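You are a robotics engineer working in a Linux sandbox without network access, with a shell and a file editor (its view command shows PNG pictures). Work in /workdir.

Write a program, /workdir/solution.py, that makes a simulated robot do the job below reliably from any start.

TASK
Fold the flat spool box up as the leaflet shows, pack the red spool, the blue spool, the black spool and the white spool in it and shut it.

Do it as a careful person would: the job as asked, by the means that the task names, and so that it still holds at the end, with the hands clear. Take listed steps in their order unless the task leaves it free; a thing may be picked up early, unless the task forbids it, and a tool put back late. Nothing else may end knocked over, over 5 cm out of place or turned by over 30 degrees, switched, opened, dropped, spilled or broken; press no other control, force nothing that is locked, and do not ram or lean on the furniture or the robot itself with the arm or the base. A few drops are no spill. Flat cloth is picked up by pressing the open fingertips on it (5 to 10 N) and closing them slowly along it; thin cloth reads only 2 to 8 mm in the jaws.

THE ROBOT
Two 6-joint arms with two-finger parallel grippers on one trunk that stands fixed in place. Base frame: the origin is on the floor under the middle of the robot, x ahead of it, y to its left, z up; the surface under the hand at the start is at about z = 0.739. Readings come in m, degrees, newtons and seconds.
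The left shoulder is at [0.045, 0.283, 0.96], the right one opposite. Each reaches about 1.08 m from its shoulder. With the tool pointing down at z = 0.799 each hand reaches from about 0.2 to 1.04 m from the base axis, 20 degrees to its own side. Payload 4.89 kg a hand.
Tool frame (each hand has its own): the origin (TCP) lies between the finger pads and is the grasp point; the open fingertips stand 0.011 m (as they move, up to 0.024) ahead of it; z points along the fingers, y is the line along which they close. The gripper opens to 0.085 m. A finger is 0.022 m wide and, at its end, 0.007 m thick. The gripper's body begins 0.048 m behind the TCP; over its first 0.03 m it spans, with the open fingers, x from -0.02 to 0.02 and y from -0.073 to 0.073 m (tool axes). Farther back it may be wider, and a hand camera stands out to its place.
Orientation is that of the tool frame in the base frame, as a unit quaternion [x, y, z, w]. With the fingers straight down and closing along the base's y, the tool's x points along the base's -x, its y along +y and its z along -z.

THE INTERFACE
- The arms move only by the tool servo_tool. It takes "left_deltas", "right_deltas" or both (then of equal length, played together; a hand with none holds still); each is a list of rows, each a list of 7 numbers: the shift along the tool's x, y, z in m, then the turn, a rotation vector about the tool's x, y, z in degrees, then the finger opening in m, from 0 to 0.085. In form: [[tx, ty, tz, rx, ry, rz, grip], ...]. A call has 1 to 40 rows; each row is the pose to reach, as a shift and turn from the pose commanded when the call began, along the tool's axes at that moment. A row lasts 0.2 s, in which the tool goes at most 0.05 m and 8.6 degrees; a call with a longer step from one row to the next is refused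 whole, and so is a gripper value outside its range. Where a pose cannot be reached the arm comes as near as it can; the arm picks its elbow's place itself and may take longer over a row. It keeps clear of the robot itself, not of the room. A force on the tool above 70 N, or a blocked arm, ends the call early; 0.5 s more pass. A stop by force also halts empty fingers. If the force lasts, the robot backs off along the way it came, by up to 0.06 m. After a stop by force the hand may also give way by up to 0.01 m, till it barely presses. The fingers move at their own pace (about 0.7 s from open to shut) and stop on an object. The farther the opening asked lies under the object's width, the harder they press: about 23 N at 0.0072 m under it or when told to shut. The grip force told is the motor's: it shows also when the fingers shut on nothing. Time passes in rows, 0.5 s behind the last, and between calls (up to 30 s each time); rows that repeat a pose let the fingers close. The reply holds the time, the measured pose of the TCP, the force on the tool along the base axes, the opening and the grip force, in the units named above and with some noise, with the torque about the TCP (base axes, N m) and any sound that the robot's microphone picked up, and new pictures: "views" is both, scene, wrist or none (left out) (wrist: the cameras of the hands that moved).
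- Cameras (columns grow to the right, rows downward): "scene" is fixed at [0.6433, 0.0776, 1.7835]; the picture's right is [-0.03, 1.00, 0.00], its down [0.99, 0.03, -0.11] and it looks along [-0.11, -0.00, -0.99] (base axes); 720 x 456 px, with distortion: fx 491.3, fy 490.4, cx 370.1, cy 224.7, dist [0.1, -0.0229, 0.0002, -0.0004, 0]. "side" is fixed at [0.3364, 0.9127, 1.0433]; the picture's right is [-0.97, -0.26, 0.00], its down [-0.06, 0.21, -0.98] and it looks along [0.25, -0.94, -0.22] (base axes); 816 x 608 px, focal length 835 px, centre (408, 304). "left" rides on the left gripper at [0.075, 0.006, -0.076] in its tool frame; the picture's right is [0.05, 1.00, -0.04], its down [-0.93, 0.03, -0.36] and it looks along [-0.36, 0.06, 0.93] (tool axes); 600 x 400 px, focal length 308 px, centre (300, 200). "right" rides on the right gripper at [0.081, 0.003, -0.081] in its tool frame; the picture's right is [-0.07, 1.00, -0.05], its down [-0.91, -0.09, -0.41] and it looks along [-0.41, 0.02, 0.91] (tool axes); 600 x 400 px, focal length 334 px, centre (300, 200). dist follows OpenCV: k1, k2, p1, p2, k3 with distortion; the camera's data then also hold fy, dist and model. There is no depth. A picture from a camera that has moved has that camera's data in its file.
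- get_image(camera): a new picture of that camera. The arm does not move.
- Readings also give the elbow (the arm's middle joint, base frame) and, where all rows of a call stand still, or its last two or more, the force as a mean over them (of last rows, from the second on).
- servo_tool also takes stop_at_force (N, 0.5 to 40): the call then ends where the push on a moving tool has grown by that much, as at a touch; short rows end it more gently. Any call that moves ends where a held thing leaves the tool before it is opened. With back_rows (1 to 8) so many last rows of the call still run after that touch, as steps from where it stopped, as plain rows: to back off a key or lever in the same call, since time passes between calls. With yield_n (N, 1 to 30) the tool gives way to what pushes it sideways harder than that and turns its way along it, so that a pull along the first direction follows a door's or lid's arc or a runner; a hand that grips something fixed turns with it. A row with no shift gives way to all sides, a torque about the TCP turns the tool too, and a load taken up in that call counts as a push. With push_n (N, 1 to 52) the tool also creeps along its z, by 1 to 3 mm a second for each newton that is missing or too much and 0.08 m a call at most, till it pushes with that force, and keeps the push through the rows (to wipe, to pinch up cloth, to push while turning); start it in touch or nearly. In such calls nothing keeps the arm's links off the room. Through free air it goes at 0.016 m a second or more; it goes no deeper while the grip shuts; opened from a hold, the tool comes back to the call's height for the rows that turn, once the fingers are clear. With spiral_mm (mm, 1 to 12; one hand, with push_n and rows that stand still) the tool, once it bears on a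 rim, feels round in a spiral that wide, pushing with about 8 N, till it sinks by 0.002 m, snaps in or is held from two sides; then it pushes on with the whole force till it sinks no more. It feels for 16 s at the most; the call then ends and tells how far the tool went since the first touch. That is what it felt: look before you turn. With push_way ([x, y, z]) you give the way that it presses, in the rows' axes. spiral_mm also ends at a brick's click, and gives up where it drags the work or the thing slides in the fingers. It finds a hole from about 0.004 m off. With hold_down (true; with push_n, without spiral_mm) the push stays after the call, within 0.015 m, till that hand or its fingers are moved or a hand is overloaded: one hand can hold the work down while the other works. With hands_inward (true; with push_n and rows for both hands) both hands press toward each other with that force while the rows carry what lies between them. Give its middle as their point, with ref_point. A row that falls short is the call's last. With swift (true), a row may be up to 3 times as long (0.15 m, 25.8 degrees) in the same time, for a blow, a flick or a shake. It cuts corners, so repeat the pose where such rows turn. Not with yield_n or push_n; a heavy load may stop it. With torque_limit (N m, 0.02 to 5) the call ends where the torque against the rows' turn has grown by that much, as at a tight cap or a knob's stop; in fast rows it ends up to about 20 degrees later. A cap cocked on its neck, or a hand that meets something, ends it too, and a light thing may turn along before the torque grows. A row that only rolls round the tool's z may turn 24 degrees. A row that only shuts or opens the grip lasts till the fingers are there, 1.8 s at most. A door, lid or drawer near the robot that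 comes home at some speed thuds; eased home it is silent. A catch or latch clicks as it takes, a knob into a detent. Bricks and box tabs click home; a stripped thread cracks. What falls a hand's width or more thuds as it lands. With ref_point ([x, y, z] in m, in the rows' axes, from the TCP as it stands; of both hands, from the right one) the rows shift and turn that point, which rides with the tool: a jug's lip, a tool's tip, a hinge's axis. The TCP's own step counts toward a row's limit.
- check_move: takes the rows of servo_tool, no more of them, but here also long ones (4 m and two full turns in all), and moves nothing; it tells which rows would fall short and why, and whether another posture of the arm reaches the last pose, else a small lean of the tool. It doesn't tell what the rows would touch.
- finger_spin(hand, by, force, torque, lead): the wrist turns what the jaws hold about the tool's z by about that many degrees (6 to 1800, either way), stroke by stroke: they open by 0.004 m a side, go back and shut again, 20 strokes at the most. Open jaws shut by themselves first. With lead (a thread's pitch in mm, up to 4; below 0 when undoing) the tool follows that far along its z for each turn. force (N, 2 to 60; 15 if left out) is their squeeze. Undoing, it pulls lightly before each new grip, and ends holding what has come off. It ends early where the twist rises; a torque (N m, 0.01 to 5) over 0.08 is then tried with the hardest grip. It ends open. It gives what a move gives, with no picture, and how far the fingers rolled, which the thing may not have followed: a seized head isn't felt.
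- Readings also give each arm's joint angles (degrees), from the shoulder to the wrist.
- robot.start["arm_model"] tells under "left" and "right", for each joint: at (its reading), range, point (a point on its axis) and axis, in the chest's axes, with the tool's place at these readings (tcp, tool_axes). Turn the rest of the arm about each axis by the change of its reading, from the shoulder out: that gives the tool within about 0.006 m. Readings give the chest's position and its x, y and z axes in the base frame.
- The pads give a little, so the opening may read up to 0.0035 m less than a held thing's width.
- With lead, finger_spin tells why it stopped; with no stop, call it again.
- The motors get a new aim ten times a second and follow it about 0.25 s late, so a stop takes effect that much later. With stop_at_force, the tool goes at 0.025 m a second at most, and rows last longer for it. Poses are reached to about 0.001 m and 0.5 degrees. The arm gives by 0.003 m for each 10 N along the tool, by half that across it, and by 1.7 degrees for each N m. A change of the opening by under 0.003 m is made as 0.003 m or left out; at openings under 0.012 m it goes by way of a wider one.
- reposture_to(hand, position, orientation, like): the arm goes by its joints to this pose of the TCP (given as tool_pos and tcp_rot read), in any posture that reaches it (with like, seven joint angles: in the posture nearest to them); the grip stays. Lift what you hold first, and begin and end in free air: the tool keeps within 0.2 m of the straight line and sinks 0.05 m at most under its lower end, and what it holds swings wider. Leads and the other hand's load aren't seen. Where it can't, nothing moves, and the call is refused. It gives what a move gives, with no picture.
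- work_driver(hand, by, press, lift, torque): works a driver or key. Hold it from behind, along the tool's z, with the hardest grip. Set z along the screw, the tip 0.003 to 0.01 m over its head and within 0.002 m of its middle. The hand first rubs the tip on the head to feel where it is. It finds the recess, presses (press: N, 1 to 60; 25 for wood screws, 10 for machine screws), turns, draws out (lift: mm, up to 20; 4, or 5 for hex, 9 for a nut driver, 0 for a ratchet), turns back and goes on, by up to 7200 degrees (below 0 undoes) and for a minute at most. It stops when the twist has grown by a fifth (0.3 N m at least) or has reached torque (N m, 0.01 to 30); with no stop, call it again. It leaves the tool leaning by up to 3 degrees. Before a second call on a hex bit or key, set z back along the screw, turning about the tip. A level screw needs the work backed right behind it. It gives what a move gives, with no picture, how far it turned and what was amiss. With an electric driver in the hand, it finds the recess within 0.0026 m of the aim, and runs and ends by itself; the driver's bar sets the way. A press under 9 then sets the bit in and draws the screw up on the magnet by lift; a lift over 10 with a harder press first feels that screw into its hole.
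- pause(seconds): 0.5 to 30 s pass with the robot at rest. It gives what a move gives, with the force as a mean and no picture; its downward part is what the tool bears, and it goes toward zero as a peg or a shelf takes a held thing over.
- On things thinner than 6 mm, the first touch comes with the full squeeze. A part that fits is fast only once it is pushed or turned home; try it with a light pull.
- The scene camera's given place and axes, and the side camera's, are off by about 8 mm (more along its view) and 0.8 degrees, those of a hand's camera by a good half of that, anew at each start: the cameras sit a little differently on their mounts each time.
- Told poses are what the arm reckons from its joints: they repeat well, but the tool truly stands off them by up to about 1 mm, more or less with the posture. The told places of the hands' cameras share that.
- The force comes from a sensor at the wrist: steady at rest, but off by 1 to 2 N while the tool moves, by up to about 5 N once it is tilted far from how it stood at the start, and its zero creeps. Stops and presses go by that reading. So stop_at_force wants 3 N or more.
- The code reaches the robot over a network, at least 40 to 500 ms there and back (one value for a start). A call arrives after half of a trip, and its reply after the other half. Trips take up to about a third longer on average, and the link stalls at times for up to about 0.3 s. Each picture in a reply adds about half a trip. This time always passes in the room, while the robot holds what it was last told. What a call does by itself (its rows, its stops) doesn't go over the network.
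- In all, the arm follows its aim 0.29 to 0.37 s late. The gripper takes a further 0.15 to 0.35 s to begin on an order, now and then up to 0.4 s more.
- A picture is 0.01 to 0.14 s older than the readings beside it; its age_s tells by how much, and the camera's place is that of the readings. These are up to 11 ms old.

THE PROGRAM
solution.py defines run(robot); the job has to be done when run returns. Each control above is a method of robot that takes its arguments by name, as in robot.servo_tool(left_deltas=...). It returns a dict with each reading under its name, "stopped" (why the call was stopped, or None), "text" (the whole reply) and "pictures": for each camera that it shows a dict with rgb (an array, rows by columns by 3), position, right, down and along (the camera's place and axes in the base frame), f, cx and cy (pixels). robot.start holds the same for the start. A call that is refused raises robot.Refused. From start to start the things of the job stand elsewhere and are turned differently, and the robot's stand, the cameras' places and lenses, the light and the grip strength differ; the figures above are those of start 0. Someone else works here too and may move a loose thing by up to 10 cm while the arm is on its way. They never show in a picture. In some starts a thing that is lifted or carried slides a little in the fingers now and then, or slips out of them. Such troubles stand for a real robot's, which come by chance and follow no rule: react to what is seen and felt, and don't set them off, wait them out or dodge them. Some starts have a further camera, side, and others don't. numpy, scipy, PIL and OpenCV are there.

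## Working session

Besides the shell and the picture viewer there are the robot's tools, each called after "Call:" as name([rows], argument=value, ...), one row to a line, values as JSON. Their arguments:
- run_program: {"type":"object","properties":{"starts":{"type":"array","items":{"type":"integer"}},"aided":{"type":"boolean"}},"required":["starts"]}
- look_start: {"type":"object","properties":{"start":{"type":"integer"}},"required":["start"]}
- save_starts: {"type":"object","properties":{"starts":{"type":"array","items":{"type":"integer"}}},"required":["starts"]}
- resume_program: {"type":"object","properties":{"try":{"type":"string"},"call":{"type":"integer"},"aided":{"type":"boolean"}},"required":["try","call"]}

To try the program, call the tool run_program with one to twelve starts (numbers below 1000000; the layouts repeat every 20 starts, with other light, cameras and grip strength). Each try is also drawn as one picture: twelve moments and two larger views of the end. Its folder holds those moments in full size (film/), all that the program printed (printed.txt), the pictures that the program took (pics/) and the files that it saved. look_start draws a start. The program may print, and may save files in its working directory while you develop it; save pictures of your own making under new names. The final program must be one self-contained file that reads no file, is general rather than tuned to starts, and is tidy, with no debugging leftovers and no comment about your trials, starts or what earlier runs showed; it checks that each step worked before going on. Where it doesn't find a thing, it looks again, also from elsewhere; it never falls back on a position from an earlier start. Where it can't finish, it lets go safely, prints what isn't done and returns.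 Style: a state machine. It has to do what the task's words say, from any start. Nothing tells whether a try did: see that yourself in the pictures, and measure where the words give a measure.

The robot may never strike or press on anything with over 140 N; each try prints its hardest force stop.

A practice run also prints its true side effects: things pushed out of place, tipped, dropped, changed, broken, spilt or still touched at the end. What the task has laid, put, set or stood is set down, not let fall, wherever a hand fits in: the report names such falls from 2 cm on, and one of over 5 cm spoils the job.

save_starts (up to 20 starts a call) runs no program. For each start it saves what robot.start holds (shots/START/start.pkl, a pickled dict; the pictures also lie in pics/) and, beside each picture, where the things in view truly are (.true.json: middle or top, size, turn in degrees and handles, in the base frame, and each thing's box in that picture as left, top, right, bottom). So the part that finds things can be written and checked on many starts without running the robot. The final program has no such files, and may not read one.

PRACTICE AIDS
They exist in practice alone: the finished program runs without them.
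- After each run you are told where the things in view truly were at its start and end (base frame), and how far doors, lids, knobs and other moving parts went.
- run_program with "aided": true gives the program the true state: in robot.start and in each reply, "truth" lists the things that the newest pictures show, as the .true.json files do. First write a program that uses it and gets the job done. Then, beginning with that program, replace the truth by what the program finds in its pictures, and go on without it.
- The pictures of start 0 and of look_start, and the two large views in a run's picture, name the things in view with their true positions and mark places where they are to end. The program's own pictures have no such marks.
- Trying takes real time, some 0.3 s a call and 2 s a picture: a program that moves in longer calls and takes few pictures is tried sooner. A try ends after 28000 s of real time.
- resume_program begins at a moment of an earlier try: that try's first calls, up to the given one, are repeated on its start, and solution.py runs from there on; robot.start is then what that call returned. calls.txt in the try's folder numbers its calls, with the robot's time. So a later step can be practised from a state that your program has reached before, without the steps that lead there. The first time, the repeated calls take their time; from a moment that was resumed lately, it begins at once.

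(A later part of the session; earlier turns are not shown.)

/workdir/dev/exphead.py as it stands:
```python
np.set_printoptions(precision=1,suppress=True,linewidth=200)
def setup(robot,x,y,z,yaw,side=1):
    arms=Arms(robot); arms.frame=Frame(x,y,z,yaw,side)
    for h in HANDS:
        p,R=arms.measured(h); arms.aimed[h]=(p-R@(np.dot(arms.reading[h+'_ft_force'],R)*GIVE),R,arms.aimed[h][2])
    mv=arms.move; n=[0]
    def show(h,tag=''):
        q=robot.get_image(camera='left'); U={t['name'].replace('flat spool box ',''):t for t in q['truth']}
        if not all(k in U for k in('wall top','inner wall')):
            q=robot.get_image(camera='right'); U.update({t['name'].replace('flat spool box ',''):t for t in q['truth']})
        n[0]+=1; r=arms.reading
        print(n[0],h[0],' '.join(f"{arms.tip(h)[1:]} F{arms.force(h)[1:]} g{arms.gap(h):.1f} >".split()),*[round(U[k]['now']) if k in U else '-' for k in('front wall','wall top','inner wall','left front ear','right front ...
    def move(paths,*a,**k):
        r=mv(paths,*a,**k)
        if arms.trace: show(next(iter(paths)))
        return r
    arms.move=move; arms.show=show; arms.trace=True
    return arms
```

```bash
cd /workdir && cat src/p5*.py
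```

```text
# ------------------------------------------------------------------------------------------------
# The folding motions, in the box frame.  Card springs back, so each crease is taken past its
# angle and held there to set.
# ------------------------------------------------------------------------------------------------

FORK, ROLLING_FORK, WIDE_FORK = 40.0, 23.0, 55.0
SETTING_TIME = 9.0
WALL_HEIGHT = RIM_Y - WALL_Y + CARD
BACK_CREASE = vec(0, WALL_Y, CARD / 2)


class Leaf(namedtuple("Leaf", "crease out length camera")):
    """A stretch of card that lies flat from `crease` outward and is swung up about it."""

    def pad_on(self, angle, overlap, lean, gap=FORK):
        """The outer finger's pad bears on the free edge and reaches past it by `overlap`."""
        along, under = self.out * cos(angle) + EZ * sin(angle), self.out * sin(angle) - EZ * cos(angle)
        up, inward = self.out * sin(lean) + EZ * cos(lean), EZ * sin(lean) - self.out * cos(lean)
        pad = self.crease + along * self.length + under * CARD / 2 - overlap * (up if angle < 90 - lean else along)
        return Pose(pad + inward * gap / 2, aim(-up, self.camera), gap)


SIDE_LEAF = {s: Leaf(vec(s * SIDE_X, -20, CARD / 2), s * EX, SIDE_EDGE_X - SIDE_X, -EY) for s in (FAR, NEAR)}
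FRONT_LEAF = Leaf(vec(0, -WALL_Y, CARD / 2), -EY, INNER_EDGE_Y - WALL_Y, -EX)
FRONT_WALL_LEAF = FRONT_LEAF._replace(length=RIM_Y - WALL_Y)
INNER_LEAF = Leaf(vec(0, 2 - RIM_Y, CARD / 2), -EY, INNER_EDGE_Y - RIM_Y + 2, -EX)
BACK_LEAF = Leaf(BACK_CREASE, EY, FLAP_EDGE_Y - WALL_Y - 1, -EX)
FLAP_LEAF = Leaf(vec(0, FLAP_Y, CARD / 2), EY, FLAP_EDGE_Y - FLAP_Y, -EX)


def bend_lip(arms, hand, leaf, push, angle):
    """Press a pad against a flat leaf's edge and draw it up off the table.  False if it slipped off on the way."""
    arms.hop(hand, 70, nudged(leaf.pad_on(0, 0, 6), 4 * leaf.out + 6 * EZ))
    arms.touch(hand, -9 * EZ)
    arms.shift(hand, -0.2 * EZ, rest=6, push_n=push, push_way=-leaf.out)
    arms.shift(hand, *(leaf.length * (EZ * sin(a) - leaf.out * (1 - cos(a))) for a in range(4, angle + 1, 4)))
    held = arms.force(hand) @ leaf.out > 4
    drop = 0.6 * leaf.length * sin(angle)
    back = leaf.length * (1 - cos(angle))
    easing = (back / 2, drop * 0.55), (back, drop), (back + 8, drop)
    arms.shift(hand, *(leaf.out * out - EZ * down for out, down in easing), pace=4)
    return held


def fork_under(arms, hand, leaf, angle, overlap):
    """Lower the open hand over a bent lip, with the outer pad just outside of it."""
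    beside = nudged(leaf.pad_on(angle, overlap, 20), 6 * leaf.out)
    arms.hop(hand, 70, nudged(beside, 4 * EZ))
    arms.go(hand, beside)


def fold_side(arms, hand, s, start, peak):
    leaf = SIDE_LEAF[s]

    def at(angle):
        return leaf.pad_on(angle, np.interp(angle, (40, 70), (3, 11)), 20)

    start = 10 if start < 25 else min(start - 5, 65)
    fork_under(arms, hand, leaf, start, 3)
    arms.go(hand, *(nudged(at(a), -3 * leaf.out * (a < 45)) for a in np.arange(start, 70, 5)),
            *map(at, np.linspace(70, peak, 10)), rest=2)
    arms.pause(SETTING_TIME + 1)
    arms.go(hand, *map(at, np.linspace(peak, 70, 8)), rest=2)


def fold_ear(arms, hand, s, end, peak):
    """Sweep the ear at the front (end -1) or back (end 1) of a raised side inward with the shut fingers."""
    def at(angle):
        along, ahead = end * EY * cos(angle) - s * EX * sin(angle), -end * EY * sin(angle) - s * EX * cos(angle)
        bulk = CARD / 2 + FINGER_HALF_WIDTH * abs(ahead[0]) + FINGER_THICKNESS * abs(ahead[1])
        return Pose(vec(s * SIDE_X, end * EAR_Y, 13) + 27 * along - bulk * ahead, aim(0.12 * ahead - EZ), 0)

    arms.hop(hand, 70, at(-50))
    arms.go(hand, *map(at, np.linspace(-50, peak, 16)), rest=1)
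    arms.pause(SETTING_TIME - 1)
    arms.go(hand, *map(at, np.linspace(peak, 70, 7)))


def raise_front(arms, hand, start):
    """Swing front wall, rim and inner wall up as one.  The pad leans well out, lest they buckle."""
    def at(angle, overlap, lean=20):
        return FRONT_LEAF.pad_on(angle, overlap, lean)

    def lifting(angle):
        pose = at(angle, np.interp(angle, (50, 70), (6, 20)), np.interp(angle, (7, 22, 50, 70), (20, 40, 35, 20)))
        return nudged(pose, EY * np.interp(angle, (7, 20, 45, 70), (1, 2.5, 3.5, 5)))

    start = max(start, 7)
    fork_under(arms, hand, FRONT_LEAF, start, 6)
    arms.go(hand, *map(lifting, np.linspace(start, 70, 13)), at(72, 35), at(76, 50),
            *(at(a, 52) for a in (80, 85, 90, 95)), rest=4)
    arms.go(hand, at(85, 50), at(75, 45), at(65, 25), at(55, 15), at(45, 10), at(35, 10), rest=2)
    arms.shift(hand, vec(0, -5, 45))


def inner_pad_at(y, z):
    return Pose(vec(0, y - ROLLING_FORK / 2, z), DOWN, ROLLING_FORK)


def tip_inner_wall(arms, hand, start):
    """Stand the straight front wall up and tip its upper part inward, pressing close to the rim's outer crease."""
    def behind_wall(angle):
        return inner_pad_at(-WALL_Y - FRONT_LEAF.length * cos(angle) - 13, FRONT_LEAF.length * sin(angle) - 12.5)

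    def over_rim(angle):
        lever = np.interp(angle, (20, 90), (34, 22))
        return inner_pad_at(-WALL_Y + lever * sin(angle) - CARD / 2 * cos(angle) - FINGER_THICKNESS,
                            WALL_HEIGHT - CARD / 2 + lever * cos(angle) + CARD / 2 * sin(angle))

    arms.hop(hand, 110, nudged(behind_wall(start - 4), -11 * EY))
    arms.go(hand, *map(behind_wall, np.linspace(start - 4, 90, 9)), rest=1)
    arms.go(hand, *map(over_rim, (20, 40, 60, 75, 90)), pace=3, rest=2)


def stand_bent_wall(arms, hand, start):
    """Stand the front wall up by its top crease, where its upper part is bent inward already."""
    def at(angle, gap=WIDE_FORK):
        overlap, lean = np.interp(angle, (30, 50), (3, 7)), np.interp(angle, (10, 30), (20, 40))
        return nudged(FRONT_WALL_LEAF.pad_on(angle, overlap, lean, gap), 3 * EY * (angle < 45))

    start = 10 if start < 25 else start - 10
    outside = nudged(at(start), -22 * EY)
    arms.hop(hand, 110, nudged(outside, 50 * EZ))
    if arms.touch(hand, -47 * EZ):
        raise Trouble("the fingers do not get round the front wall")
    arms.go(hand, outside, *map(at, np.linspace(start, 90, 14)), pace=5, rest=1)
    for gap in (34, ROLLING_FORK):
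        arms.go(hand, at(90, gap), pace=4, rest=2)
    arms.go(hand, FRONT_WALL_LEAF.pad_on(88, 7, 0, ROLLING_FORK), pace=3)


def crease_rim(arms, hand, start):
    """Stand a front wall up that has sprung open, and fold its rim right over with the shut fingertips."""
    def at(front, rim):
        tilt = max(front + rim - 90, 35)
        ridge = (FRONT_LEAF.crease + (RIM_Y - WALL_Y) * vec(0, -cos(front), sin(front))
                 + (INNER_Y - RIM_Y) * vec(0, -cos(front + rim), sin(front + rim)))
        return drawn_back(Pose(ridge, aim(vec(0, cos(tilt), -sin(tilt))), 0), CARD / 2)

    arms.hop(hand, 110, drawn_back(at(start, 40), 25))
    arms.go(hand, *(at(a, 40) for a in np.linspace(start, 90, 9)), pace=4, rest=1)
    arms.go(hand, *(at(90, a) for a in np.linspace(40, 98, 15)), rest=25, push_n=24)
    arms.shift(hand, 30 * EZ, pace=5)


def roll_inner_wall(arms, hand):
    """Roll the inner wall down over the ears and pinch its tabs into the slots."""
    def pinch(width, z, gap):
        arms.go(hand, Pose(vec(0, (width - CARD) / 2 - WALL_Y, z), gap=gap), pace=2, rest=2)

    # A fingertip that strokes down the inner wall folds the rim right over.
    arms.go(hand, inner_pad_at(-67.5, 29), inner_pad_at(-65.5, 23), inner_pad_at(-65.5, 13.5), pace=2, rest=10)
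    for z in (13.5, 4):
        pinch(30, z, 28.5)
    # A pinch at its lower edge eases the tabs over the floor, then draws them down into the slots.
    for gap, z in ((25, 4), (22, 4), (19, 5), (16, 6), (13, 8), (13, 3), (9, 3), (3, 3)):
        pinch(max(arms.gap(hand) - 3, INNER_Y - RIM_Y + CARD), z, gap)
    arms.shift(hand, 0 * EZ, gap=arms.gap(hand) + 11, rest=2)
    arms.shift(hand, 60 * EZ, pace=15)


def press_rim(arms, hand, x):
    arms.hop(hand, 70, Pose(vec(x, 4.5 - WALL_Y, WALL_HEIGHT + 12), DOWN, 0))
    arms.touch(hand, -15 * EZ)
    arms.shift(hand, 0 * EZ, rest=25, push_n=24)
    arms.shift(hand, 20 * EZ)


def lid_axes(angle):
    """The way along the lid to its flap, and the way its inside faces."""
    return vec(0, cos(angle), sin(angle)), vec(0, -sin(angle), cos(angle))


def raise_back(arms, hand, start):
    """Swing back wall and lid up as one, by the lip of the flap."""
    def at(angle, overlap):
        return BACK_LEAF.pad_on(angle, overlap, np.interp(angle, (2, 18, 35, 100), (20, 45, 45, 10)))

    start = max(start, 2)
    fork_under(arms, hand, BACK_LEAF, start, 4)
    angles = np.hstack([start, np.arange(start + 3, 104, 5), 105])
    arms.go(hand, *(nudged(at(a, np.interp(a, (10, 35), (4, 20))), -2 * EY) for a in angles), pace=11, rest=1)
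    arms.pause(SETTING_TIME - 1)
    arms.go(hand, *(at(a, 20) for a in np.linspace(100, 33, 10)), rest=1)
    arms.shift(hand, vec(0, 50, 25))


def pinch_and_roll(arms, hand, grip, out, back):
    """Pinch a panel of the lid, turn it along the poses `out`, hold it, and ease it along `back`."""
    wide = grip._replace(gap=50)
    arms.travel({hand: [drawn_back(wide, 75), wide]})
    arms.go(hand, grip, rest=3)
    arms.go(hand, *out, rest=20)
    arms.go(hand, *back, rest=1)
    loose = back[-1]._replace(gap=20)
    arms.go(hand, loose)
    arms.go(hand, drawn_back(loose, 60))


def fold_wing(arms, hand, s, slope, start, peak):
    """A wing is left springy, short of upright: its friction on the side is what keeps the lid shut."""
    ahead, inside = lid_axes(slope)

    def at(angle):
        along = s * EX * cos(angle) + inside * sin(angle)
        return Pose(BACK_CREASE + 163 * ahead + s * WING_X * EX + 19.2 * along,
                    aim(-ahead * cos(22) - along * sin(22), -s * along), 0)

    arms.hop(hand, 230, Pose(vec(80 * s, 330, 210), DOWN))
    pinch_and_roll(arms, hand, at(start), [at(a) for a in np.linspace(start, peak, 16)],
                   [at(a) for a in np.linspace(peak, 55, 7)])
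    arms.travel({hand: [Pose(vec(80 * s, 330, 230), DOWN)]})


def fold_flap(arms, hand, slope, start):
    def at(angle, tilt):
        along = lid_axes(tilt + angle)[0]
        return Pose(BACK_CREASE + (FLAP_Y - WALL_Y) * lid_axes(tilt)[0] + 9 * along, aim(-along), 0)

    arms.hop(hand, 230, Pose(vec(0, 330, 210), DOWN))
    pinch_and_roll(arms, hand, at(start, slope), [at(*step) for step in np.linspace((start, slope), (110, 22), 16)],
                   [at(*step) for step in np.linspace((110, 22), (64, slope), 8)])


def crimp_flap(arms, hand, slope, peak):
    """Close the fingers round the flap's crease, one on the lid and one on the flap."""
    def at(angle, tilt=slope + 4, ease=0, out=0):
        lean = min(38, (180 - angle) / 2)
        contact = 26 * lid_axes(angle)[0] - CARD / 2 * lid_axes(angle)[1]
        gap = (contact[2] + CARD / 2) / cos(lean)
        middle = contact - gap / 2 * lid_axes(-lean)[1] + (FLAP_Y - WALL_Y + out) * EY
        return Pose(BACK_CREASE + turn(EX, tilt) @ middle, aim(-lid_axes(tilt - lean)[0]), gap + ease)

    arms.travel({hand: [at(62, slope - 6, out=30)]})
    arms.go(hand, at(62, slope - 6), *map(at, np.linspace(62, 110, 7)), rest=1)
    for angle in np.linspace(120, peak, 4):
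        arms.go(hand, at(angle, ease=-2), rest=2)
    arms.pause(SETTING_TIME)
    arms.go(hand, *(at(a, ease=4) for a in np.linspace(peak, 62, 10)), at(62, slope - 6, 4), at(62, slope - 6, 4, 40))


def lower_lid(arms, hands, back, lid):
    """Press the wings in from both sides and carry the lid down by them till they are between the sides."""
    def squeeze(back, lid, half_width):
        ahead, inside = lid_axes(back + lid)
        middle = BACK_CREASE + (RIM_Y - WALL_Y) * lid_axes(back)[0] + 128 * ahead + 21 * inside
        axes = {s: aim(vec(-0.2 * s, -0.3 * s, -1)) for s in hands}
        return {hand: Pose(middle + s * (half_width * EX - FINGER_HALF_WIDTH * axes[s][:, 0]), axes[s], 0)
                for s, hand in hands.items()}

    def paths(steps):
        return {hand: [squeeze(*step)[hand] for step in steps] for hand in hands.values()}

    beside = squeeze(back, lid, WING_X + 35)
    for hand in hands.values():
        arms.hop(hand, 250, nudged(beside[hand], 80 * EZ))
    arms.travel({hand: [pose] for hand, pose in beside.items()})
    arms.move(paths([(back, lid, WING_X - 0.5)]), pace=6, rest=2)
    totals = np.linspace(back + lid, 165, 14)
    backs = np.minimum(totals - lid, np.interp(totals, (145, 165), (91, 88.5)))
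    arms.move(paths([(b, total - b, WING_X - 0.5) for b, total in zip(backs, totals)]), pace=10, rest=3)
    arms.move(paths([(88.5, 76.5, WING_X + 18)]), pace=6, rest=2)
    arms.travel({hand: [arms.above(hand, 110)] for hand in hands.values()})


def tuck_flap(arms, presser, guide, flap):
    """Press the lid home while the other hand guides the flap in behind the front wall."""
    arms.hop(guide, 130, Pose(vec(0, -170, 130), aim(vec(0, 1, -1)), 0), Pose(vec(0, -110, 80)))
    arms.hop(presser, 130, Pose(vec(0, -45, 100), aim(vec(0, -0.33, -1)), 0))
    arms.move({presser: [Pose(vec(0, -45, 72))], guide: [Pose(vec(0, -94, 50))]}, pace=15)
    for further in (0, 2.5, 5):
        arms.go(guide, Pose(vec(0, further - 80 + 13 * sin(103 - flap), 49.5)), pace=4, rest=1)
        if not arms.touch(presser, -15 * EZ, 9):
            break
        arms.go(presser, Pose(vec(0, -45, 72)), pace=5)
    else:
        raise Trouble("the flap does not go in behind the front wall")
    arms.go(guide, Pose(vec(0, -140, 100)))
    arms.go(presser, Pose(vec(0, -49, WALL_HEIGHT - 1)), pace=3, stop_at_force=15)
    arms.pause(SETTING_TIME + 1)
    arms.shift(presser, 15 * EZ, pace=5)
```

```bash
cd /workdir && cat src/p6*.py; cat dev/exp.py
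```

```text
# ------------------------------------------------------------------------------------------------
# The job
# ------------------------------------------------------------------------------------------------

ROUGH_TABLE_Z = 739.0
HOME = {hand: Pose(vec(450, 500 * side, 300), DOWN, OPEN) for hand, side in ARM_SIDE.items()}
POSE_SLACK = {"x": 8, "y": 8, "yaw": 2}
FRONT_VIEW = viewpoint(vec(-25, -90, 280), vec(0, -65, 0))
EAR_VIEW = viewpoint(vec(-25, -45, 250), vec(0, -25, 0))
BACK_VIEW = viewpoint(vec(-25, 180, 300), vec(0, 160, 0))
LID_VIEW = viewpoint(vec(-25, 230, 400), vec(0, 110, 0))
FLAP_VIEW = viewpoint(vec(-25, -70, 330), vec(0, 80, 0))
SHUT_VIEW = viewpoint(vec(-25, 300, 270), vec(0, 60, 0))
LOOKOUTS = ((580, (450, 170)), (660, (380, 140)), (520, (540, 250)), (720, (500, 200)))
NEST_MIDDLE = vec(0, 2)
NESTS = [NEST_MIDDLE + (x, y) for y in (35, -35) for x in (-35, 35)]
GRASP_HEIGHT = 4.0
HALF_SPAN = SIDE_EDGE_X + FINGER_HALF_WIDTH
RAISED, BUCKLED, SPRUNG, ROLLED = (dict(zip(("front", "rim", "inner"), angles))
                                   for angles in ((46, 14, 1), (9, 68, 1), (52, 55, 40), (90, 90, 90)))
LID_STAGES = ((90, 90), (90, 80), (90, 70), (80, 50), (50, 45), (36, 4))
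TRIES = 4


def lid_folds(back, lid):
    """The folds of a lid that is partly shut; near the end the sides hold its wings upright."""
    return {"back": back, "lid": lid, **{("wing", s): 87 if back + lid > 155 else 58 for s in (FAR, NEAR)}}


def tries(done, complaint):
    """Count off attempts until `done()` holds."""
    for attempt in range(TRIES + 1):
        if done():
            return
        if attempt == TRIES:
            raise Trouble(complaint)
        yield attempt


class State(Enum):
    SURVEY = "find the box and the spools"
    CLEAR = "move the spools out of the way"
    PLACE = "lay the flat box square to the robot"
    SIDES = "fold the sides up"
    FRONT_EARS = "fold the front ears in"
    FRONT_WALL = "raise the front wall"
    ROLL = "roll the inner wall over and lock its tabs"
    BACK_EARS = "fold the back ears in"
    BACK_WALL = "raise the back wall"
    WINGS = "fold the lid's wings"
    FLAP = "fold the lid's flap"
    PACK = "pack the spools"
    SHUT = "shut the lid"
    DONE = "done"


class Job:
    """One method for each state.  Each looks, does what is missing, checks it and returns the next state."""

    def __init__(self, robot):
        self.arms = Arms(robot)
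        self.belief = first_belief(ROUGH_TABLE_Z)
        self.palettes = {}
        self.table = None
        self.spools = {}
        self.lookouts = cycle(LOOKOUTS)
        self.holder = None
        self.carrier = self.picked_at = None

    @property
    def lid_hand(self):
        return "left" if self.belief["side"] > 0 else "right"

    @property
    def front_hand(self):
        return "right" if self.belief["side"] > 0 else "left"

    def use_table_frame(self):
        self.arms.frame = Frame(z=self.belief["z"])

    def use_box_frame(self):
        self.arms.frame = box_frame(self.belief)

    def go_home(self, *hands):
        frame = self.arms.frame
        self.use_table_frame()
        away = [hand for hand in hands if norm(self.arms.goal(hand) - HOME[hand].tip) > 20]
        if away:
            self.arms.travel({hand: [self.arms.above(hand, 240), HOME[hand]] for hand in away})
        if self.holder in hands:
            self.holder = None
        self.arms.frame = frame

    # Looking

    def view(self, camera):
        return self.arms.view(camera).sort_pixels(self.palettes[camera])

    def overview(self):
        """Pictures of the whole table from the scene camera and from both hands, each time from elsewhere."""
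        x, ys = next(self.lookouts)
        self.go_home(*HANDS)
        self.use_table_frame()
        views = [self.arms.view("scene")]
        for y in ys:
            self.arms.travel({hand: [Pose(vec(x, side * y, 330), aim(vec(-0.2, 0, -1)), OPEN)]
                              for hand, side in ARM_SIDE.items()})
            views += [self.arms.view(hand) for hand in HANDS]
        return views

    def note_spools(self, views):
        self.spools = name_spools([spool for view in views for spool in find_spools(view, self.belief)])

    def look(self, hand, pose, *guesses):
        """Look at the box from `pose`.  The guesses are other ways in which it may be folded than believed."""
        self.use_box_frame()
        pose = self.arms.reachable(hand, pose)
        if norm(self.arms.goal(hand) - pose.tip) > 15:
            self.arms.hop(hand, min(pose.tip[2], 230), pose)
        view = self.view(hand)
        slack = {**POSE_SLACK, **{name: 1.0 for name, *_ in PANELS if self.belief[name]},
                 **{fold: 10 for guess in guesses for fold in guess}}
        fits = [fit_box([view], {**self.belief, **guess}, slack, 8) for guess in ({}, *guesses)]
        belief, _ = max(fits, key=lambda fit: fit[1] + 8 * (fit is fits[0]))
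        if outline_seen(view, belief) < 0.45:
            raise Trouble("the box is not where it was")
        self.belief = belief
        self.use_box_frame()
        return view

    def angle(self, hand, pose, fold, *guesses):
        self.look(hand, pose, *({fold: guess} for guess in guesses if self.belief[fold]))
        return self.belief[fold]

    def expect(self, fold, angle):
        """Note the angle at which a fold is about to be left.  Returns the one that it has now."""
        now, self.belief[fold] = self.belief[fold], angle
        return now

    def height_of(self, fold):
        return by_panel(box_corners(self.belief))[fold][:, 2].max() - self.belief["z"] - CARD

    def look_again(self):
        """Find the box and the spools anew, wherever they are now."""
        views = [view.sort_pixels(self.palettes[view.camera]) for view in self.overview()]
        self.go_home(*HANDS)
        tints = {camera: palette[0] for camera, palette in self.palettes.items()}
        rough = find_box(views, self.belief, tints, self.belief["yaw"] + np.arange(-90, 91, 5))
        fits = [fit_box(views, start, {"x": 30, "y": 30, "yaw": 8}) for start in (self.belief, rough) if start]
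        self.belief = max(fits, key=lambda fit: fit[1])[0]
        self.note_spools(views)

    # Handling

    def hold(self, hand):
        """Press the box's floor on the table with this hand, which leans out of the other's way."""
        self.use_box_frame()
        if self.holder == hand:
            return
        at_lid = hand == self.lid_hand
        self.go_home(self.front_hand if at_lid else self.lid_hand)
        self.look(hand, BACK_VIEW if at_lid else FRONT_VIEW)
        y, lean = (55, 25) if at_lid else (-5, -20)
        self.arms.hop(hand, 120, Pose(vec(0, y, 14), aim(vec(0, -sin(lean), -cos(lean))), 0))
        if not self.arms.touch(hand, -18 * EZ):
            raise Trouble("the box's floor was not felt")
        self.arms.shift(hand, 0 * EZ, rest=5, push_n=35, push_way=-EZ, hold_down=True)
        self.holder = hand

    def raise_lip(self, hand, pose, leaf, push, angle, folds):
        """Bend a flat leaf till a finger can get under its edge.  `folds` is how it should look then."""
        def raised():
            return self.height_of(list(folds)[-1]) > (5 if fully_bent else 11)

        fully_bent = False
        for attempt in tries(raised, "an edge does not come off the table"):
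            fully_bent = bend_lip(self.arms, hand, leaf, push + 2 * attempt, angle)
            self.belief.update(folds)
            self.look(hand, pose, dict.fromkeys(folds, 0))

    def other_spools(self, colour):
        return [spool for name, spool in self.spools.items() if name != colour]

    def grasp_axes(self, colour, place):
        obstacles = self.other_spools(colour)
        if self.belief["front"] > 45:
            walls = box_frame(self.belief).to_base(rectangle(-SIDE_X, SIDE_X, -EAR_Y, WALL_Y))
            obstacles += [(point[:2], CARD) for point in walls]
        return self.table.grasp_axes(self.spools[colour]._replace(place=place), obstacles)

    def spot_spool(self, hand, colour):
        """Hover over a spool, following it if it was moved."""
        for height in (100, 100, 200, 100, 100):
            place, here = self.spools[colour].place, self.arms.goal(hand)
            via = Pose(vec(self.table.way(hand, here[:2], place)[19], here[2]), self.grasp_axes(colour, place), OPEN)
            self.arms.hop(hand, 100, *(self.arms.above(hand, height, via._replace(tip=tip))
                                       for tip in (via.tip, vec(place, 0))))
            seen = recognise(colour, find_spools(self.view(hand), self.belief, place, (170, 170), 1.0), self.spools)
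            if seen:
                self.spools[colour] = seen
                if norm(seen.place - place) < 30 and height == 100:
                    return seen
        del self.spools[colour]
        raise Trouble(f"the {colour} spool is not where it was")

    def holds(self, hand, colour):
        return abs(self.arms.gap(hand) - 2 * self.spools[colour].radius + 1) < 5.5

    def grasp_spool(self, hand, colour):
        self.use_table_frame()
        for _ in range(TRIES):
            place, radius, *_ = self.spot_spool(hand, colour)
            self.arms.travel({hand: [Pose(vec(place, 75), self.grasp_axes(colour, place), 2 * (radius + GRASP_PLAY)),
                                     Pose(vec(place, WALL_HEIGHT + 8))]})
            self.arms.touch(hand, vec(place, GRASP_HEIGHT) - self.arms.goal(hand))
            if self.arms.goal(hand)[2] < SPOOL_HEIGHT / 2:
                self.arms.shift(hand, 0 * EZ, gap=2 * radius - 12, rest=3)
                if self.holds(hand, colour):
                    self.carrier, self.picked_at = hand, Pose(vec(place, 0), self.arms.aimed[hand][1])
                    return
                self.arms.shift(hand, 0 * EZ, gap=2 * (radius + GRASP_PLAY), rest=2)
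        raise Trouble(f"the {colour} spool could not be grasped")

    def carry_spool(self, colour, goal, axes):
        """Carry the grasped spool to `goal`, just so high that it may sag in the fingers.  False if it slipped out."""
        others = self.other_spools(colour)
        way = self.table.way(self.carrier, self.spools[colour].place, goal, others)
        height = CARD + SPOOL_HEIGHT + 3
        if any(norm(way - spool.place).min() < 75 for spool in others):
            height = 2 * SPOOL_HEIGHT + 3
        if self.belief["front"] > 45 and self.table.lack(to_box(self.belief), way, 50).any():
            height = WALL_HEIGHT + SPOOL_HEIGHT + 3
        lifted = Pose(vec(way[0], height))
        return self.carry_through(colour, lifted, lifted, Pose(vec(way[19], height)), Pose(vec(goal, height), axes))

    def carry_through(self, colour, *poses):
        self.use_table_frame()
        arrived = self.arms.go(self.carrier, *poses, pace=25)
        self.spools[colour] = self.spools[colour]._replace(place=self.arms.tip(self.carrier)[:2])
        if not self.holds(self.carrier, colour):
            print(f"The {colour} spool slipped out of the fingers.")
            self.release()
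            return False
        if not arrived:
            raise Trouble(f"the {colour} spool was stopped on its way")
        return True

    def release(self):
        hand, self.carrier = self.carrier, None
        self.arms.shift(hand, 0.5 * EZ, gap=max(self.arms.gap(hand), 50) + 10, rest=2)
        self.arms.travel({hand: [Pose(vec(self.arms.goal(hand)[:2], 80))]})

    def set_down(self):
        """Lower the carried spool till it stands.  If something is under it, take it back instead."""
        arms, hand = self.arms, self.carrier
        width = arms.gap(hand)
        arms.touch(hand, (1 - arms.goal(hand)[2]) * EZ)
        if arms.goal(hand)[2] > SPOOL_HEIGHT + 2 and arms.gap(hand) > width - 4:
            arms.hop(hand, 80, nudged(self.picked_at, 70 * EZ))
            arms.touch(hand, -69 * EZ)
            self.release()
            raise Trouble("something stands where the spool was to go")
        self.release()

    def let_go(self):
        """Set down what is held and take both hands clear."""
        self.use_table_frame()
        if self.carrier:
            with suppress(Trouble):
                self.set_down()
        for hand in sorted(HANDS, key=lambda hand: hand == self.holder):
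            if self.arms.goal(hand)[2] < 230:
                back = -self.arms.measured(hand)[1][:, 2]
                with suppress(Trouble):
                    self.arms.shift(hand, 5 * back, gap=max(self.arms.gap(hand), 12), rest=2)
                    self.arms.shift(hand, 60 * back, pace=15)
        self.go_home(*HANDS)

    # The states

    def survey(self):
        views = self.overview()
        cameras = ("scene",) + HANDS

        def of(camera):
            return [view for view in views if view.camera == camera]

        def calibrate(slack, reach):
            self.palettes = {camera: (tints[camera], card_tint(of(camera), self.belief)) for camera in cameras}
            for view in views:
                view.sort_pixels(self.palettes[view.camera])
            for camera in cameras:
                spread = vec(8, 8, 12, 0.8, 0.8, 0.8, 0.8) * (1 if camera == "scene" else 0.6)
                slack.update(zip(mount_keys(camera), spread))
            self.belief, support = fit_box(views, self.belief, slack, reach)
            if support < 60 * len(views):
                raise Trouble("the outline that was seen is not that of the box")

        self.belief = {**first_belief(ROUGH_TABLE_Z), "x": BEST_PLACE[0]}
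        tints = {camera: table_tint(of(camera), self.belief) for camera in cameras}
        rough = find_box(views, self.belief, tints, range(0, 360, 5))
        if rough is None:
            views += self.overview()[1:]
            rough = find_box(views, self.belief, tints, range(0, 360, 5))
        if rough is None:
            raise Trouble("the flat box was not found")
        self.belief = rough
        calibrate({"x": 20, "y": 20, "z": 8, "yaw": 5, "scale": 0.03}, 20)
        middle = vec(box_frame(self.belief).to_base(BALANCE_POINT)[:2], 0)
        for hand, other in (HANDS, HANDS[::-1]):
            self.go_home(other)
            side = ARM_SIDE[hand]
            for eye, roll in (((0, 0, 300), 80), ((-110, 0, 230), 0), ((0, 120 * side, 300), 0), ((0, 0, 300), -70)):
                pose = viewpoint(middle + eye, middle, turn(EZ, roll * side) @ -EX)
                with suppress(Trouble):
                    self.arms.travel({hand: [self.arms.reachable(hand, pose)]})
                views.append(self.arms.view(hand))
        calibrate({"x": 10, "y": 10, "z": 8, "yaw": 3, "scale": 0.03}, 12)
        self.belief["side"] = 1 if cos(self.belief["yaw"]) >= 0 else -1
        self.table = TableMap(views, self.belief)
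        self.note_spools(views[:5])
        return State.CLEAR

    def clear(self):
        side = self.belief["side"]
        spool_room = self.table.spool_room(self.table.blank_route(self.belief), side)
        for _ in range(3 * TRIES):
            self.need_spools()
            in_the_way = [name for name in self.spools if self.table.lack(spool_room, [self.spools[name].place], 5)[0]]
            if not in_the_way:
                return State.PLACE
            colour = min(in_the_way, key=lambda name: side * self.spools[name].place[1])
            start = self.spools[colour].place
            hand, other = self.front_hand, self.lid_hand
            if reach_left(hand, start) < min(0, reach_left(other, start)):
                hand, other = other, hand
            spots = [self.table.spool_spot(free, start, {hand, self.front_hand}, self.other_spools(colour))
                     for free in (spool_room, to_box(self.belief) - SPOOL_RADII[-1])[:1 + (hand == self.lid_hand)]]
            goal = next((spot for spot in spots if spot is not None), None)
            if goal is None:
                raise Trouble("there is no room for the spools")
            self.go_home(other)
            self.grasp_spool(hand, colour)
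            if self.carry_spool(colour, goal, self.grasp_axes(colour, goal)):
                self.set_down()
        raise Trouble("the spools do not stay out of the way")

    def need_spools(self):
        for colour in SPOOLS:
            if colour not in self.spools:
                raise Trouble(f"the {colour} spool was not found")

    def carriers(self, route):
        """The hand for each side edge of the blank, and how far it has to lean to reach it all along `route`."""
        frames = [pose_frame(pose, self.belief["side"]) for pose in route]

        def spare(s, hand):
            return min(reach_left(hand, frame.to_base(vec(s * HALF_SPAN, CARRY_GRIP_Y, 0))[:2]) for frame in frames)

        def strain(hands):
            crossing = -ARM_SIDE[hands[FAR]] * frames[0].axes[1, 0]
            stretch = sum(max(0, 20 - spare(*pair)) for pair in hands.items())
            return stretch + 10 * crossing + 400 * max(0, crossing - 0.25)

        hands = min((dict(zip((FAR, NEAR), pair)) for pair in (HANDS, HANDS[::-1])), key=strain)
        return hands, {s: np.clip(-0.3 * spare(s, hand), 0, 25) for s, hand in hands.items()}

    def place(self):
        middle = box_frame(self.belief).to_base(BALANCE_POINT)[:2]
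        other, looker = sorted(HANDS, key=lambda hand: reach_left(hand, middle))
        self.go_home(other)
        self.look(looker, viewpoint(BALANCE_POINT + 330 * EZ, BALANCE_POINT, -box_frame(self.belief).axes[0]))
        route = self.table.blank_route(self.belief)
        if len(route) == 1:
            return State.SIDES
        self.go_home(looker)
        arms, frame = self.arms, self.arms.frame
        hands, leans = self.carriers(route)
        axes = {hand: aim(vec(s * sin(leans[s]), 0, -cos(leans[s])), -EX * np.sign(frame.axes[0, 0]))
                for s, hand in hands.items()}
        for s, hand in hands.items():
            arms.hop(hand, 120, Pose(vec(s * (HALF_SPAN + 4), CARRY_GRIP_Y, 30), axes[hand], OPEN))
            arms.touch(hand, -32 * EZ)
        arms.move({hand: [Pose(arms.goal(hand))] for hand in HANDS}, rest=6, push_n=7, hands_inward=True)
        held = {hand: arms.goal(hand) for hand in HANDS}
        if abs(norm(arms.tip("left") - arms.tip("right")) - 2 * HALF_SPAN + 2) > 5:
            raise Trouble("the flat box is not between the hands")
        paths = {hand: [] for hand in HANDS}
        for pose, lift in [(pose, 5) for pose in route] + [(route[-1], 1)]:
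            there = box_frame({**self.belief, **dict(zip(("x", "y", "yaw"), pose))})
            for hand in HANDS:
                tip = frame.from_base(there.to_base(held[hand] + lift * EZ))
                paths[hand].append(Pose(tip, frame.axes.T @ there.axes @ axes[hand]))
        if not arms.move(paths, pace=10, rest=2):
            raise Trouble("the flat box was lost on the way")
        self.belief.update(zip(("x", "y", "yaw"), route[-1]))
        self.use_box_frame()
        arms.move({hand: [Pose(arms.goal(hand) + 6 * s * EX)] for s, hand in hands.items()}, pace=3)
        arms.travel({hand: [Pose(arms.goal(hand) + 100 * EZ)] for hand in HANDS})
        self.go_home(self.front_hand)
        self.look(self.lid_hand, BACK_VIEW)
        if len(self.table.blank_route(self.belief)) > 1:
            raise Trouble("the flat box did not come along")
        return State.SIDES

    def sides(self):
        self.hold(self.lid_hand)
        hand = self.front_hand
        for s in (FAR, NEAR):
            fold = "side", s
            for attempt in tries(lambda: self.angle(hand, FRONT_VIEW, fold, 50, 12) > 80, "a side does not stay up"):
                self.raise_lip(hand, FRONT_VIEW, SIDE_LEAF[s], 17, 32, {fold: 12})
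                fold_side(self.arms, hand, s, self.expect(fold, 87), 160 + 4 * attempt)
                self.belief.update({("front ear", s): -15, ("back ear", s): -15})
        return State.FRONT_EARS

    def fold_ears(self, hand, pose, name, end):
        def folded():
            view = self.look(hand, pose)
            if self.belief[name, s] > 0:
                self.belief[name, s] = ear_angle(view, self.belief, (name, s))
            return self.belief[name, s] > 72

        for s in (FAR, NEAR):
            for attempt in tries(folded, f"a {name} does not stay folded in"):
                self.expect((name, s), 85)
                fold_ear(self.arms, hand, s, end, 147 + 2 * attempt)

    def front_ears(self):
        self.hold(self.lid_hand)
        self.fold_ears(self.front_hand, EAR_VIEW, "front ear", -1)
        return State.FRONT_WALL

    def front_is_bent(self):
        return self.belief["rim"] + self.belief["inner"] > 45

    def front_wall(self):
        def raised():
            self.look(hand, FRONT_VIEW, *(({"front": 25}, {"front": 3}, BUCKLED) if self.belief["front"] else ()))
            return self.belief["front"] > 30 or self.front_is_bent()

        self.hold(self.lid_hand)
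        hand = self.front_hand
        for _ in tries(raised, "the front wall does not come up"):
            self.raise_lip(hand, FRONT_VIEW, INNER_LEAF, 14, 44, {"front": 3, "rim": 12, "inner": 1})
            raise_front(self.arms, hand, self.expect("front", RAISED["front"]))
        return State.ROLL

    def roll(self):
        def rolled():
            self.look(hand, FRONT_VIEW, RAISED, BUCKLED, SPRUNG)
            return self.belief["front"] > 80

        self.hold(self.lid_hand)
        hand = self.front_hand
        for _ in tries(rolled, "the inner wall does not stay rolled over"):
            self.arms.clicks = 0
            if self.belief["inner"] > 25:
                crease_rim(self.arms, hand, self.belief["front"])
            stand_up = stand_bent_wall if self.front_is_bent() else tip_inner_wall
            stand_up(self.arms, hand, self.belief["front"])
            roll_inner_wall(self.arms, hand)
            self.belief.update({**ROLLED, **{(name, s): 90 for name in ("side", "front ear") for s in (FAR, NEAR)}})
        press_rim(self.arms, hand, 0)
        for attempt in tries(lambda: self.arms.clicks >= 2, "the tabs do not click home"):
            press_rim(self.arms, hand, 45 * (-1) ** attempt)
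        if not rolled():
            raise Trouble("the front wall came open again")
        self.belief.update(ROLLED)
        return State.BACK_EARS

    def back_ears(self):
        self.hold(self.front_hand)
        self.fold_ears(self.lid_hand, BACK_VIEW, "back ear", 1)
        return State.BACK_WALL

    def back_wall(self):
        self.hold(self.front_hand)
        hand = self.lid_hand
        for _ in tries(lambda: self.angle(hand, LID_VIEW, "back", 20, 0) > 30, "the back wall does not come up"):
            self.raise_lip(hand, BACK_VIEW, FLAP_LEAF, 15, 40, {"flap": 17})
            raise_back(self.arms, hand, self.expect("back", 38))
        return State.WINGS

    def wings(self):
        self.hold(self.front_hand)
        hand = self.lid_hand
        for s in (FAR, NEAR):
            fold = "wing", s
            for _ in tries(lambda: self.angle(hand, LID_VIEW, fold, 25, 0) > 40, "a wing of the lid does not fold"):
                fold_wing(self.arms, hand, s, self.belief["back"], self.expect(fold, 55), 100)
        return State.FLAP

    def flap(self):
        hand = self.lid_hand
        for _ in tries(lambda: self.belief["flap"] > 75, "the lid's flap does not fold"):
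            self.hold(self.front_hand)
            fold_flap(self.arms, hand, self.belief["back"], self.belief["flap"])
            crimp_flap(self.arms, hand, self.belief["back"], 152)
            self.go_home(hand)
            self.holder = None
            self.belief.update(lid=4, flap=92)
            self.angle(self.front_hand, FLAP_VIEW, "flap", 60, 20)
        return State.PACK

    def in_box_frame(self, spool):
        return box_frame(self.belief).from_base(vec(spool.place, 0))[:2]

    def packed(self):
        """The colours of the spools that are seen in the box, each in a corner."""
        view = self.look(self.lid_hand, LID_VIEW)
        sightings = [spool for spool in find_spools(view, self.belief, self.arms.frame.origin[:2], (125, 125), 1.0)
                     if np.abs(self.in_box_frame(spool)).max() < 62]
        inside = {colour: seen for colour in self.spools if (seen := recognise(colour, sightings, self.spools))}
        self.spools.update(inside)
        return {colour for colour, spool in inside.items() if np.abs(self.in_box_frame(spool) - NEST_MIDDLE).min() > 29}

    def pack(self):
        self.need_spools()
        self.go_home(self.front_hand)
        for colour in SPOOLS:
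            for _ in tries(lambda: colour in self.packed(), f"the {colour} spool is not in the box"):
                self.pack_spool(self.front_hand, colour)
                self.use_box_frame()
                self.arms.hop(self.front_hand, 100, Pose(vec(0, -200, 120)))
        return State.SHUT

    def pack_spool(self, hand, colour):
        def over(place):
            frame = box_frame(self.belief)
            axes = aim(-EZ, vec(-1, -np.sign(np.prod(nest - NEST_MIDDLE)), 0))
            return Pose(vec(frame.to_base(vec(place, 0))[:2], WALL_HEIGHT + SPOOL_HEIGHT + 3), frame.tool_axes(axes))

        taken = [self.in_box_frame(spool) for spool in self.other_spools(colour)]
        nest = max(NESTS, key=lambda nest: min(60, norm(taken - nest).min()))
        door = vec(nest[0], -WALL_Y - 75)
        self.grasp_spool(hand, colour)
        if self.carry_spool(colour, over(door).tip[:2], over(door).axes):
            self.look(self.lid_hand, LID_VIEW)
            if self.carry_through(colour, over(door), over(door), over(nest)):
                self.set_down()

    def shut(self):
        def is_shut():
            if self.belief["lid"] < 15:
                self.look(self.lid_hand, LID_VIEW)
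            else:
                self.look(self.lid_hand, SHUT_VIEW, *(lid_folds(*pair) for pair in LID_STAGES))
            return self.height_of("lid") < WALL_HEIGHT + 4

        for _ in tries(is_shut, "the lid does not stay shut"):
            back, lid = self.belief["back"], self.belief["lid"]
            if back + lid < 155:
                self.belief.update(lid_folds(90, 72))
                lower_lid(self.arms, {FAR: self.lid_hand, NEAR: self.front_hand}, back, lid)
            tuck_flap(self.arms, self.lid_hand, self.front_hand, self.belief["flap"])
            self.belief.update(lid_folds(90, 90))
            self.go_home(self.front_hand)
        self.go_home(self.lid_hand)
        return State.DONE

    def recover(self, state):
        """Take stock after a setback.  Returns the state to go on from."""
        self.let_go()
        if state is State.SURVEY:
            return state
        self.look_again()
        return State.CLEAR if self.belief["side", FAR] < 5 else state


def run(robot):
    job = Job(robot)
    state, setbacks, shaken = State.SURVEY, Counter(), False
    while state is not State.DONE and setbacks[state] < TRIES:
        try:
            if shaken:
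                state, shaken = job.recover(state), False
            state = getattr(job, state.name.lower())()
        except (Trouble, robot.Refused) as trouble:
            print(f"While trying to {state.value}: {trouble}")
            setbacks[state] += 1
            shaken = True
    if state is State.DONE:
        print("The box is folded, packed and shut.")
        return
    try:
        job.let_go()
    except (Trouble, robot.Refused) as trouble:
        print(f"The hands could not be taken fully clear: {trouble}")
    states = list(State)
    print("Not done: " + "; ".join(step.value for step in states[states.index(state):-1]))
import sys,glob
s=''.join(open(f).read() for f in sorted(glob.glob('/workdir/src/p[0-5]*.py')))+open('/workdir/dev/exphead.py').read()+sys.stdin.read()
compile(s,'s','exec'); open('/workdir/solution.py','w').write(s)
```

```bash
cd /workdir && cat dev/exphead.py && cat src/p4*.py && ls runs | tail -30
```

```text
np.set_printoptions(precision=1,suppress=True,linewidth=200)
def setup(robot,x,y,z,yaw,side=1):
    arms=Arms(robot); arms.frame=Frame(x,y,z,yaw,side)
    for h in HANDS:
        p,R=arms.measured(h); arms.aimed[h]=(p-R@(np.dot(arms.reading[h+'_ft_force'],R)*GIVE),R,arms.aimed[h][2])
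    mv=arms.move; n=[0]
    def show(h,tag=''):
        q=robot.get_image(camera='left'); U={t['name'].replace('flat spool box ',''):t for t in q['truth']}
        if not all(k in U for k in('wall top','inner wall')):
            q=robot.get_image(camera='right'); U.update({t['name'].replace('flat spool box ',''):t for t in q['truth']})
        n[0]+=1; r=arms.reading
        print(n[0],h[0],' '.join(f"{arms.tip(h)[1:]} F{arms.force(h)[1:]} g{arms.gap(h):.1f} >".split()),*[round(U[k]['now']) if k in U else '-' for k in('front wall','wall top','inner wall','left front ear','right front ear')],'STOP'*bool(r.get('stopped')),'CLICK'*r['text'].count('click'),tag)
    def move(paths,*a,**k):
        r=mv(paths,*a,**k)
        if arms.trace: show(next(iter(paths)))
        return r
    arms.move=move; arms.show=show; arms.trace=True
    return arms
# ------------------------------------------------------------------------------------------------
# Moving
# ------------------------------------------------------------------------------------------------

OPEN = 85.0
FINGER_HALF_WIDTH, FINGER_THICKNESS = 11.0, 7.0
GIVE = vec(0.15, 0.15, 0.3)
MOST_ROWS = 40
ARM_LENGTH, WRIST_OFFSET, WRIST_LINK, HAND_LENGTH = 800.0, 133.0, 100.0, 260.0
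CAMERA_PLACE, CAMERA_PITCH = vec(81, 0, -80), 29.0
DOWN = aim(-EZ)

Pose = namedtuple("Pose", "tip axes gap", defaults=(None, None))
Pose.__doc__ = "Where the point between the fingertips goes; axes and gap stay as they are where left out."


def tip_ahead(gap):
    """How far the fingertips stand ahead of the TCP."""
    return 24 - 57 * (1 - np.sqrt(1 - ((gap / 2 - 6) / 57) ** 2))


def nudged(pose, step):
    return pose._replace(tip=pose.tip + step)


def drawn_back(pose, distance):
    return nudged(pose, -distance * pose.axes[:, 2])


def viewpoint(eye, target, camera=-EX):
    """The pose in which the hand's camera stands at `eye` and has `target` in view above the fingers."""
    axes = aim(np.subtract(target, eye), camera) @ turn(EY, CAMERA_PITCH)
    return Pose(eye - axes @ CAMERA_PLACE + axes[:, 2] * tip_ahead(OPEN), axes, OPEN)


def turn_between(start, end):
    return Rotation.from_matrix(start.T @ end).as_rotvec(degrees=True)


class Arms:
    """Moves the hands through poses that are given in `frame`."""

    def __init__(self, robot):
        self.robot = robot
        self.reading = robot.start
        self.frame = Frame()
        self.clicks = 0
        self.aimed = {hand: self.measured(hand) + (min(OPEN, self.gap(hand)),) for hand in HANDS}

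    def measured(self, hand):
        return (1000 * np.asarray(self.reading[hand + "_tool_pos"], float),
                Rotation.from_quat(self.reading[hand + "_tcp_rot"]).as_matrix())

    def gap(self, hand):
        return 1000 * self.reading[hand + "_opening"]

    def force(self, hand):
        return np.asarray(self.reading[hand + "_ft_force"], float) @ self.frame.axes

    def tip(self, hand):
        """Where the fingertips are."""
        tcp, axes = self.measured(hand)
        return self.frame.from_base(tcp + axes[:, 2] * tip_ahead(self.aimed[hand][2]))

    def goal(self, hand):
        """Where the fingertips would be if nothing were in their way."""
        tcp, axes, gap = self.aimed[hand]
        return self.frame.from_base(tcp + axes[:, 2] * tip_ahead(gap))

    def reachable(self, hand, pose):
        """The pose, drawn toward the shoulder as far as the arm's length asks."""
        along = self.aimed[hand][1][:, 2] if pose.axes is None else self.frame.axes @ pose.axes[:, 2]
        wrist = self.frame.to_base(pose.tip) - HAND_LENGTH * along - SHOULDER * (1, ARM_SIDE[hand], 1)
        out = unit(wrist * (1, 1, 0))
        link = WRIST_LINK * unit(np.cross(along, np.cross(EZ, out)))
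        farthest = np.hypot(np.sqrt(ARM_LENGTH ** 2 - (wrist - link)[2] ** 2) + link @ out, WRIST_OFFSET)
        return nudged(pose, min(0, farthest - wrist @ out) * out @ self.frame.axes)

    def _rows(self, paths, pace):
        rows = {hand: [self.aimed[hand]] for hand in paths}
        for poses in zip(*paths.values()):
            legs = {}
            for hand, pose in zip(paths, poses):
                tcp, axes, gap = rows[hand][-1]
                gap = gap if pose.gap is None else min(pose.gap, OPEN)
                end = axes if pose.axes is None else self.frame.tool_axes(pose.axes)
                shift = self.frame.to_base(pose.tip) - end[:, 2] * tip_ahead(gap) - tcp
                legs[hand] = tcp, axes, shift, turn_between(axes, end), gap
            count = 1 + int(max(max(norm(leg[2]) / pace, norm(leg[3]) / 8) for leg in legs.values()))
            for hand, (tcp, axes, shift, swing, gap) in legs.items():
                rows[hand] += [(tcp + part * shift, axes @ turn(swing, part), gap)
                               for part in np.arange(1, count + 1) / count]
        return {hand: rows[hand][1:] for hand in paths}

    def _deltas(self, hand, rows):
        start, axes, _ = self.aimed[hand]
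        return [vec((tcp - start) @ axes / 1000, turn_between(axes, end), gap / 1000).tolist()
                for tcp, end, gap in rows]

    def _note(self, reading):
        self.reading = reading
        self.clicks += sum(line.count("click") for line in reading["text"].splitlines() if "heard" in line)

    def move(self, paths, pace=30, rest=0, **options):
        """Go through each hand's poses by `pace` a row, then stand for `rest` rows.  False if stopped."""
        rows = {hand: own + own[-1:] * rest for hand, own in self._rows(paths, pace).items()}
        leader = next(iter(paths))
        if "push_way" in options:
            options["push_way"] = (self.frame.axes @ options["push_way"] @ self.aimed[leader][1]).tolist()
        for first in range(0, len(rows[leader]), MOST_ROWS):
            batch = {hand: own[first:first + MOST_ROWS] for hand, own in rows.items()}
            self._note(self.robot.servo_tool(**{hand + "_deltas": self._deltas(hand, batch[hand]) for hand in paths},
                                             **options))
            stopped, strayed = bool(self.reading["stopped"]), None
            for hand in paths:
                tcp, axes, gap = batch[hand][-1]
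                place, attitude = self.measured(hand)
                unloaded = place - attitude @ (np.dot(self.reading[hand + "_ft_force"], attitude) * GIVE)
                askew = norm(turn_between(attitude, axes)) > 4
                short = any(line.startswith(hand) and "short by" in line for line in self.reading["text"].splitlines())
                if stopped or "push_n" in options:
                    tcp, axes = unloaded, attitude if askew else axes
                elif askew or norm(unloaded - tcp) > (8 if short else 16):
                    tcp, axes, strayed = unloaded, attitude, hand
                elif short:
                    tcp, axes = unloaded, attitude
                self.aimed[hand] = tcp, axes, gap
            if strayed:
                raise Trouble(f"the {strayed} hand fell short of its aim")
            if stopped:
                return False
        return True

    def go(self, hand, *poses, **options):
        return self.move({hand: poses}, **options)

    def shift(self, hand, *steps, gap=None, **options):
        """Move by each of the steps, all counted from where the hand is aimed now."""
        return self.go(hand, *(Pose(self.goal(hand) + step, gap=gap) for step in steps), **options)

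    def travel(self, paths, pace=40):
        """Move through free air and come to rest."""
        if not self.move(paths, pace, rest=2):
            raise Trouble("a hand was stopped on its way: " + self.reading["stopped"])
        for hand in paths:
            self.aimed[hand] = self.measured(hand) + self.aimed[hand][2:]

    def above(self, hand, height, pose=None):
        """The pose, or else the hand's own, lifted to `height` at least."""
        pose = pose or Pose(self.goal(hand))
        return self.reachable(hand, nudged(pose, max(0, height - pose.tip[2]) * EZ))

    def hop(self, hand, height, *poses):
        """Travel to the poses by way of `height`."""
        self.travel({hand: [self.above(hand, height), self.above(hand, height, poses[0]), *poses]})

    def touch(self, hand, step, force=4):
        """Feel along `step`.  True if something was met."""
        return not self.shift(hand, step, stop_at_force=force)

    def pause(self, seconds):
        self._note(self.robot.pause(seconds=seconds))

    def view(self, hand):
        return View(hand, self.robot.get_image(camera=hand)["pictures"][hand])


045_start101
045_start102
045_start103
045_start104
045_start105
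045_start106
045_start107
045_start108
045_start109
046_start100
047_start110
047_start111
047_start112
047_start113
047_start114
047_start115
047_start116
047_start117
047_start118
047_start119
047_start120
048_start115
049_start115
050_start115
051_start115
052_start115
053_start115
054_start115
055_start115
056_start115
```

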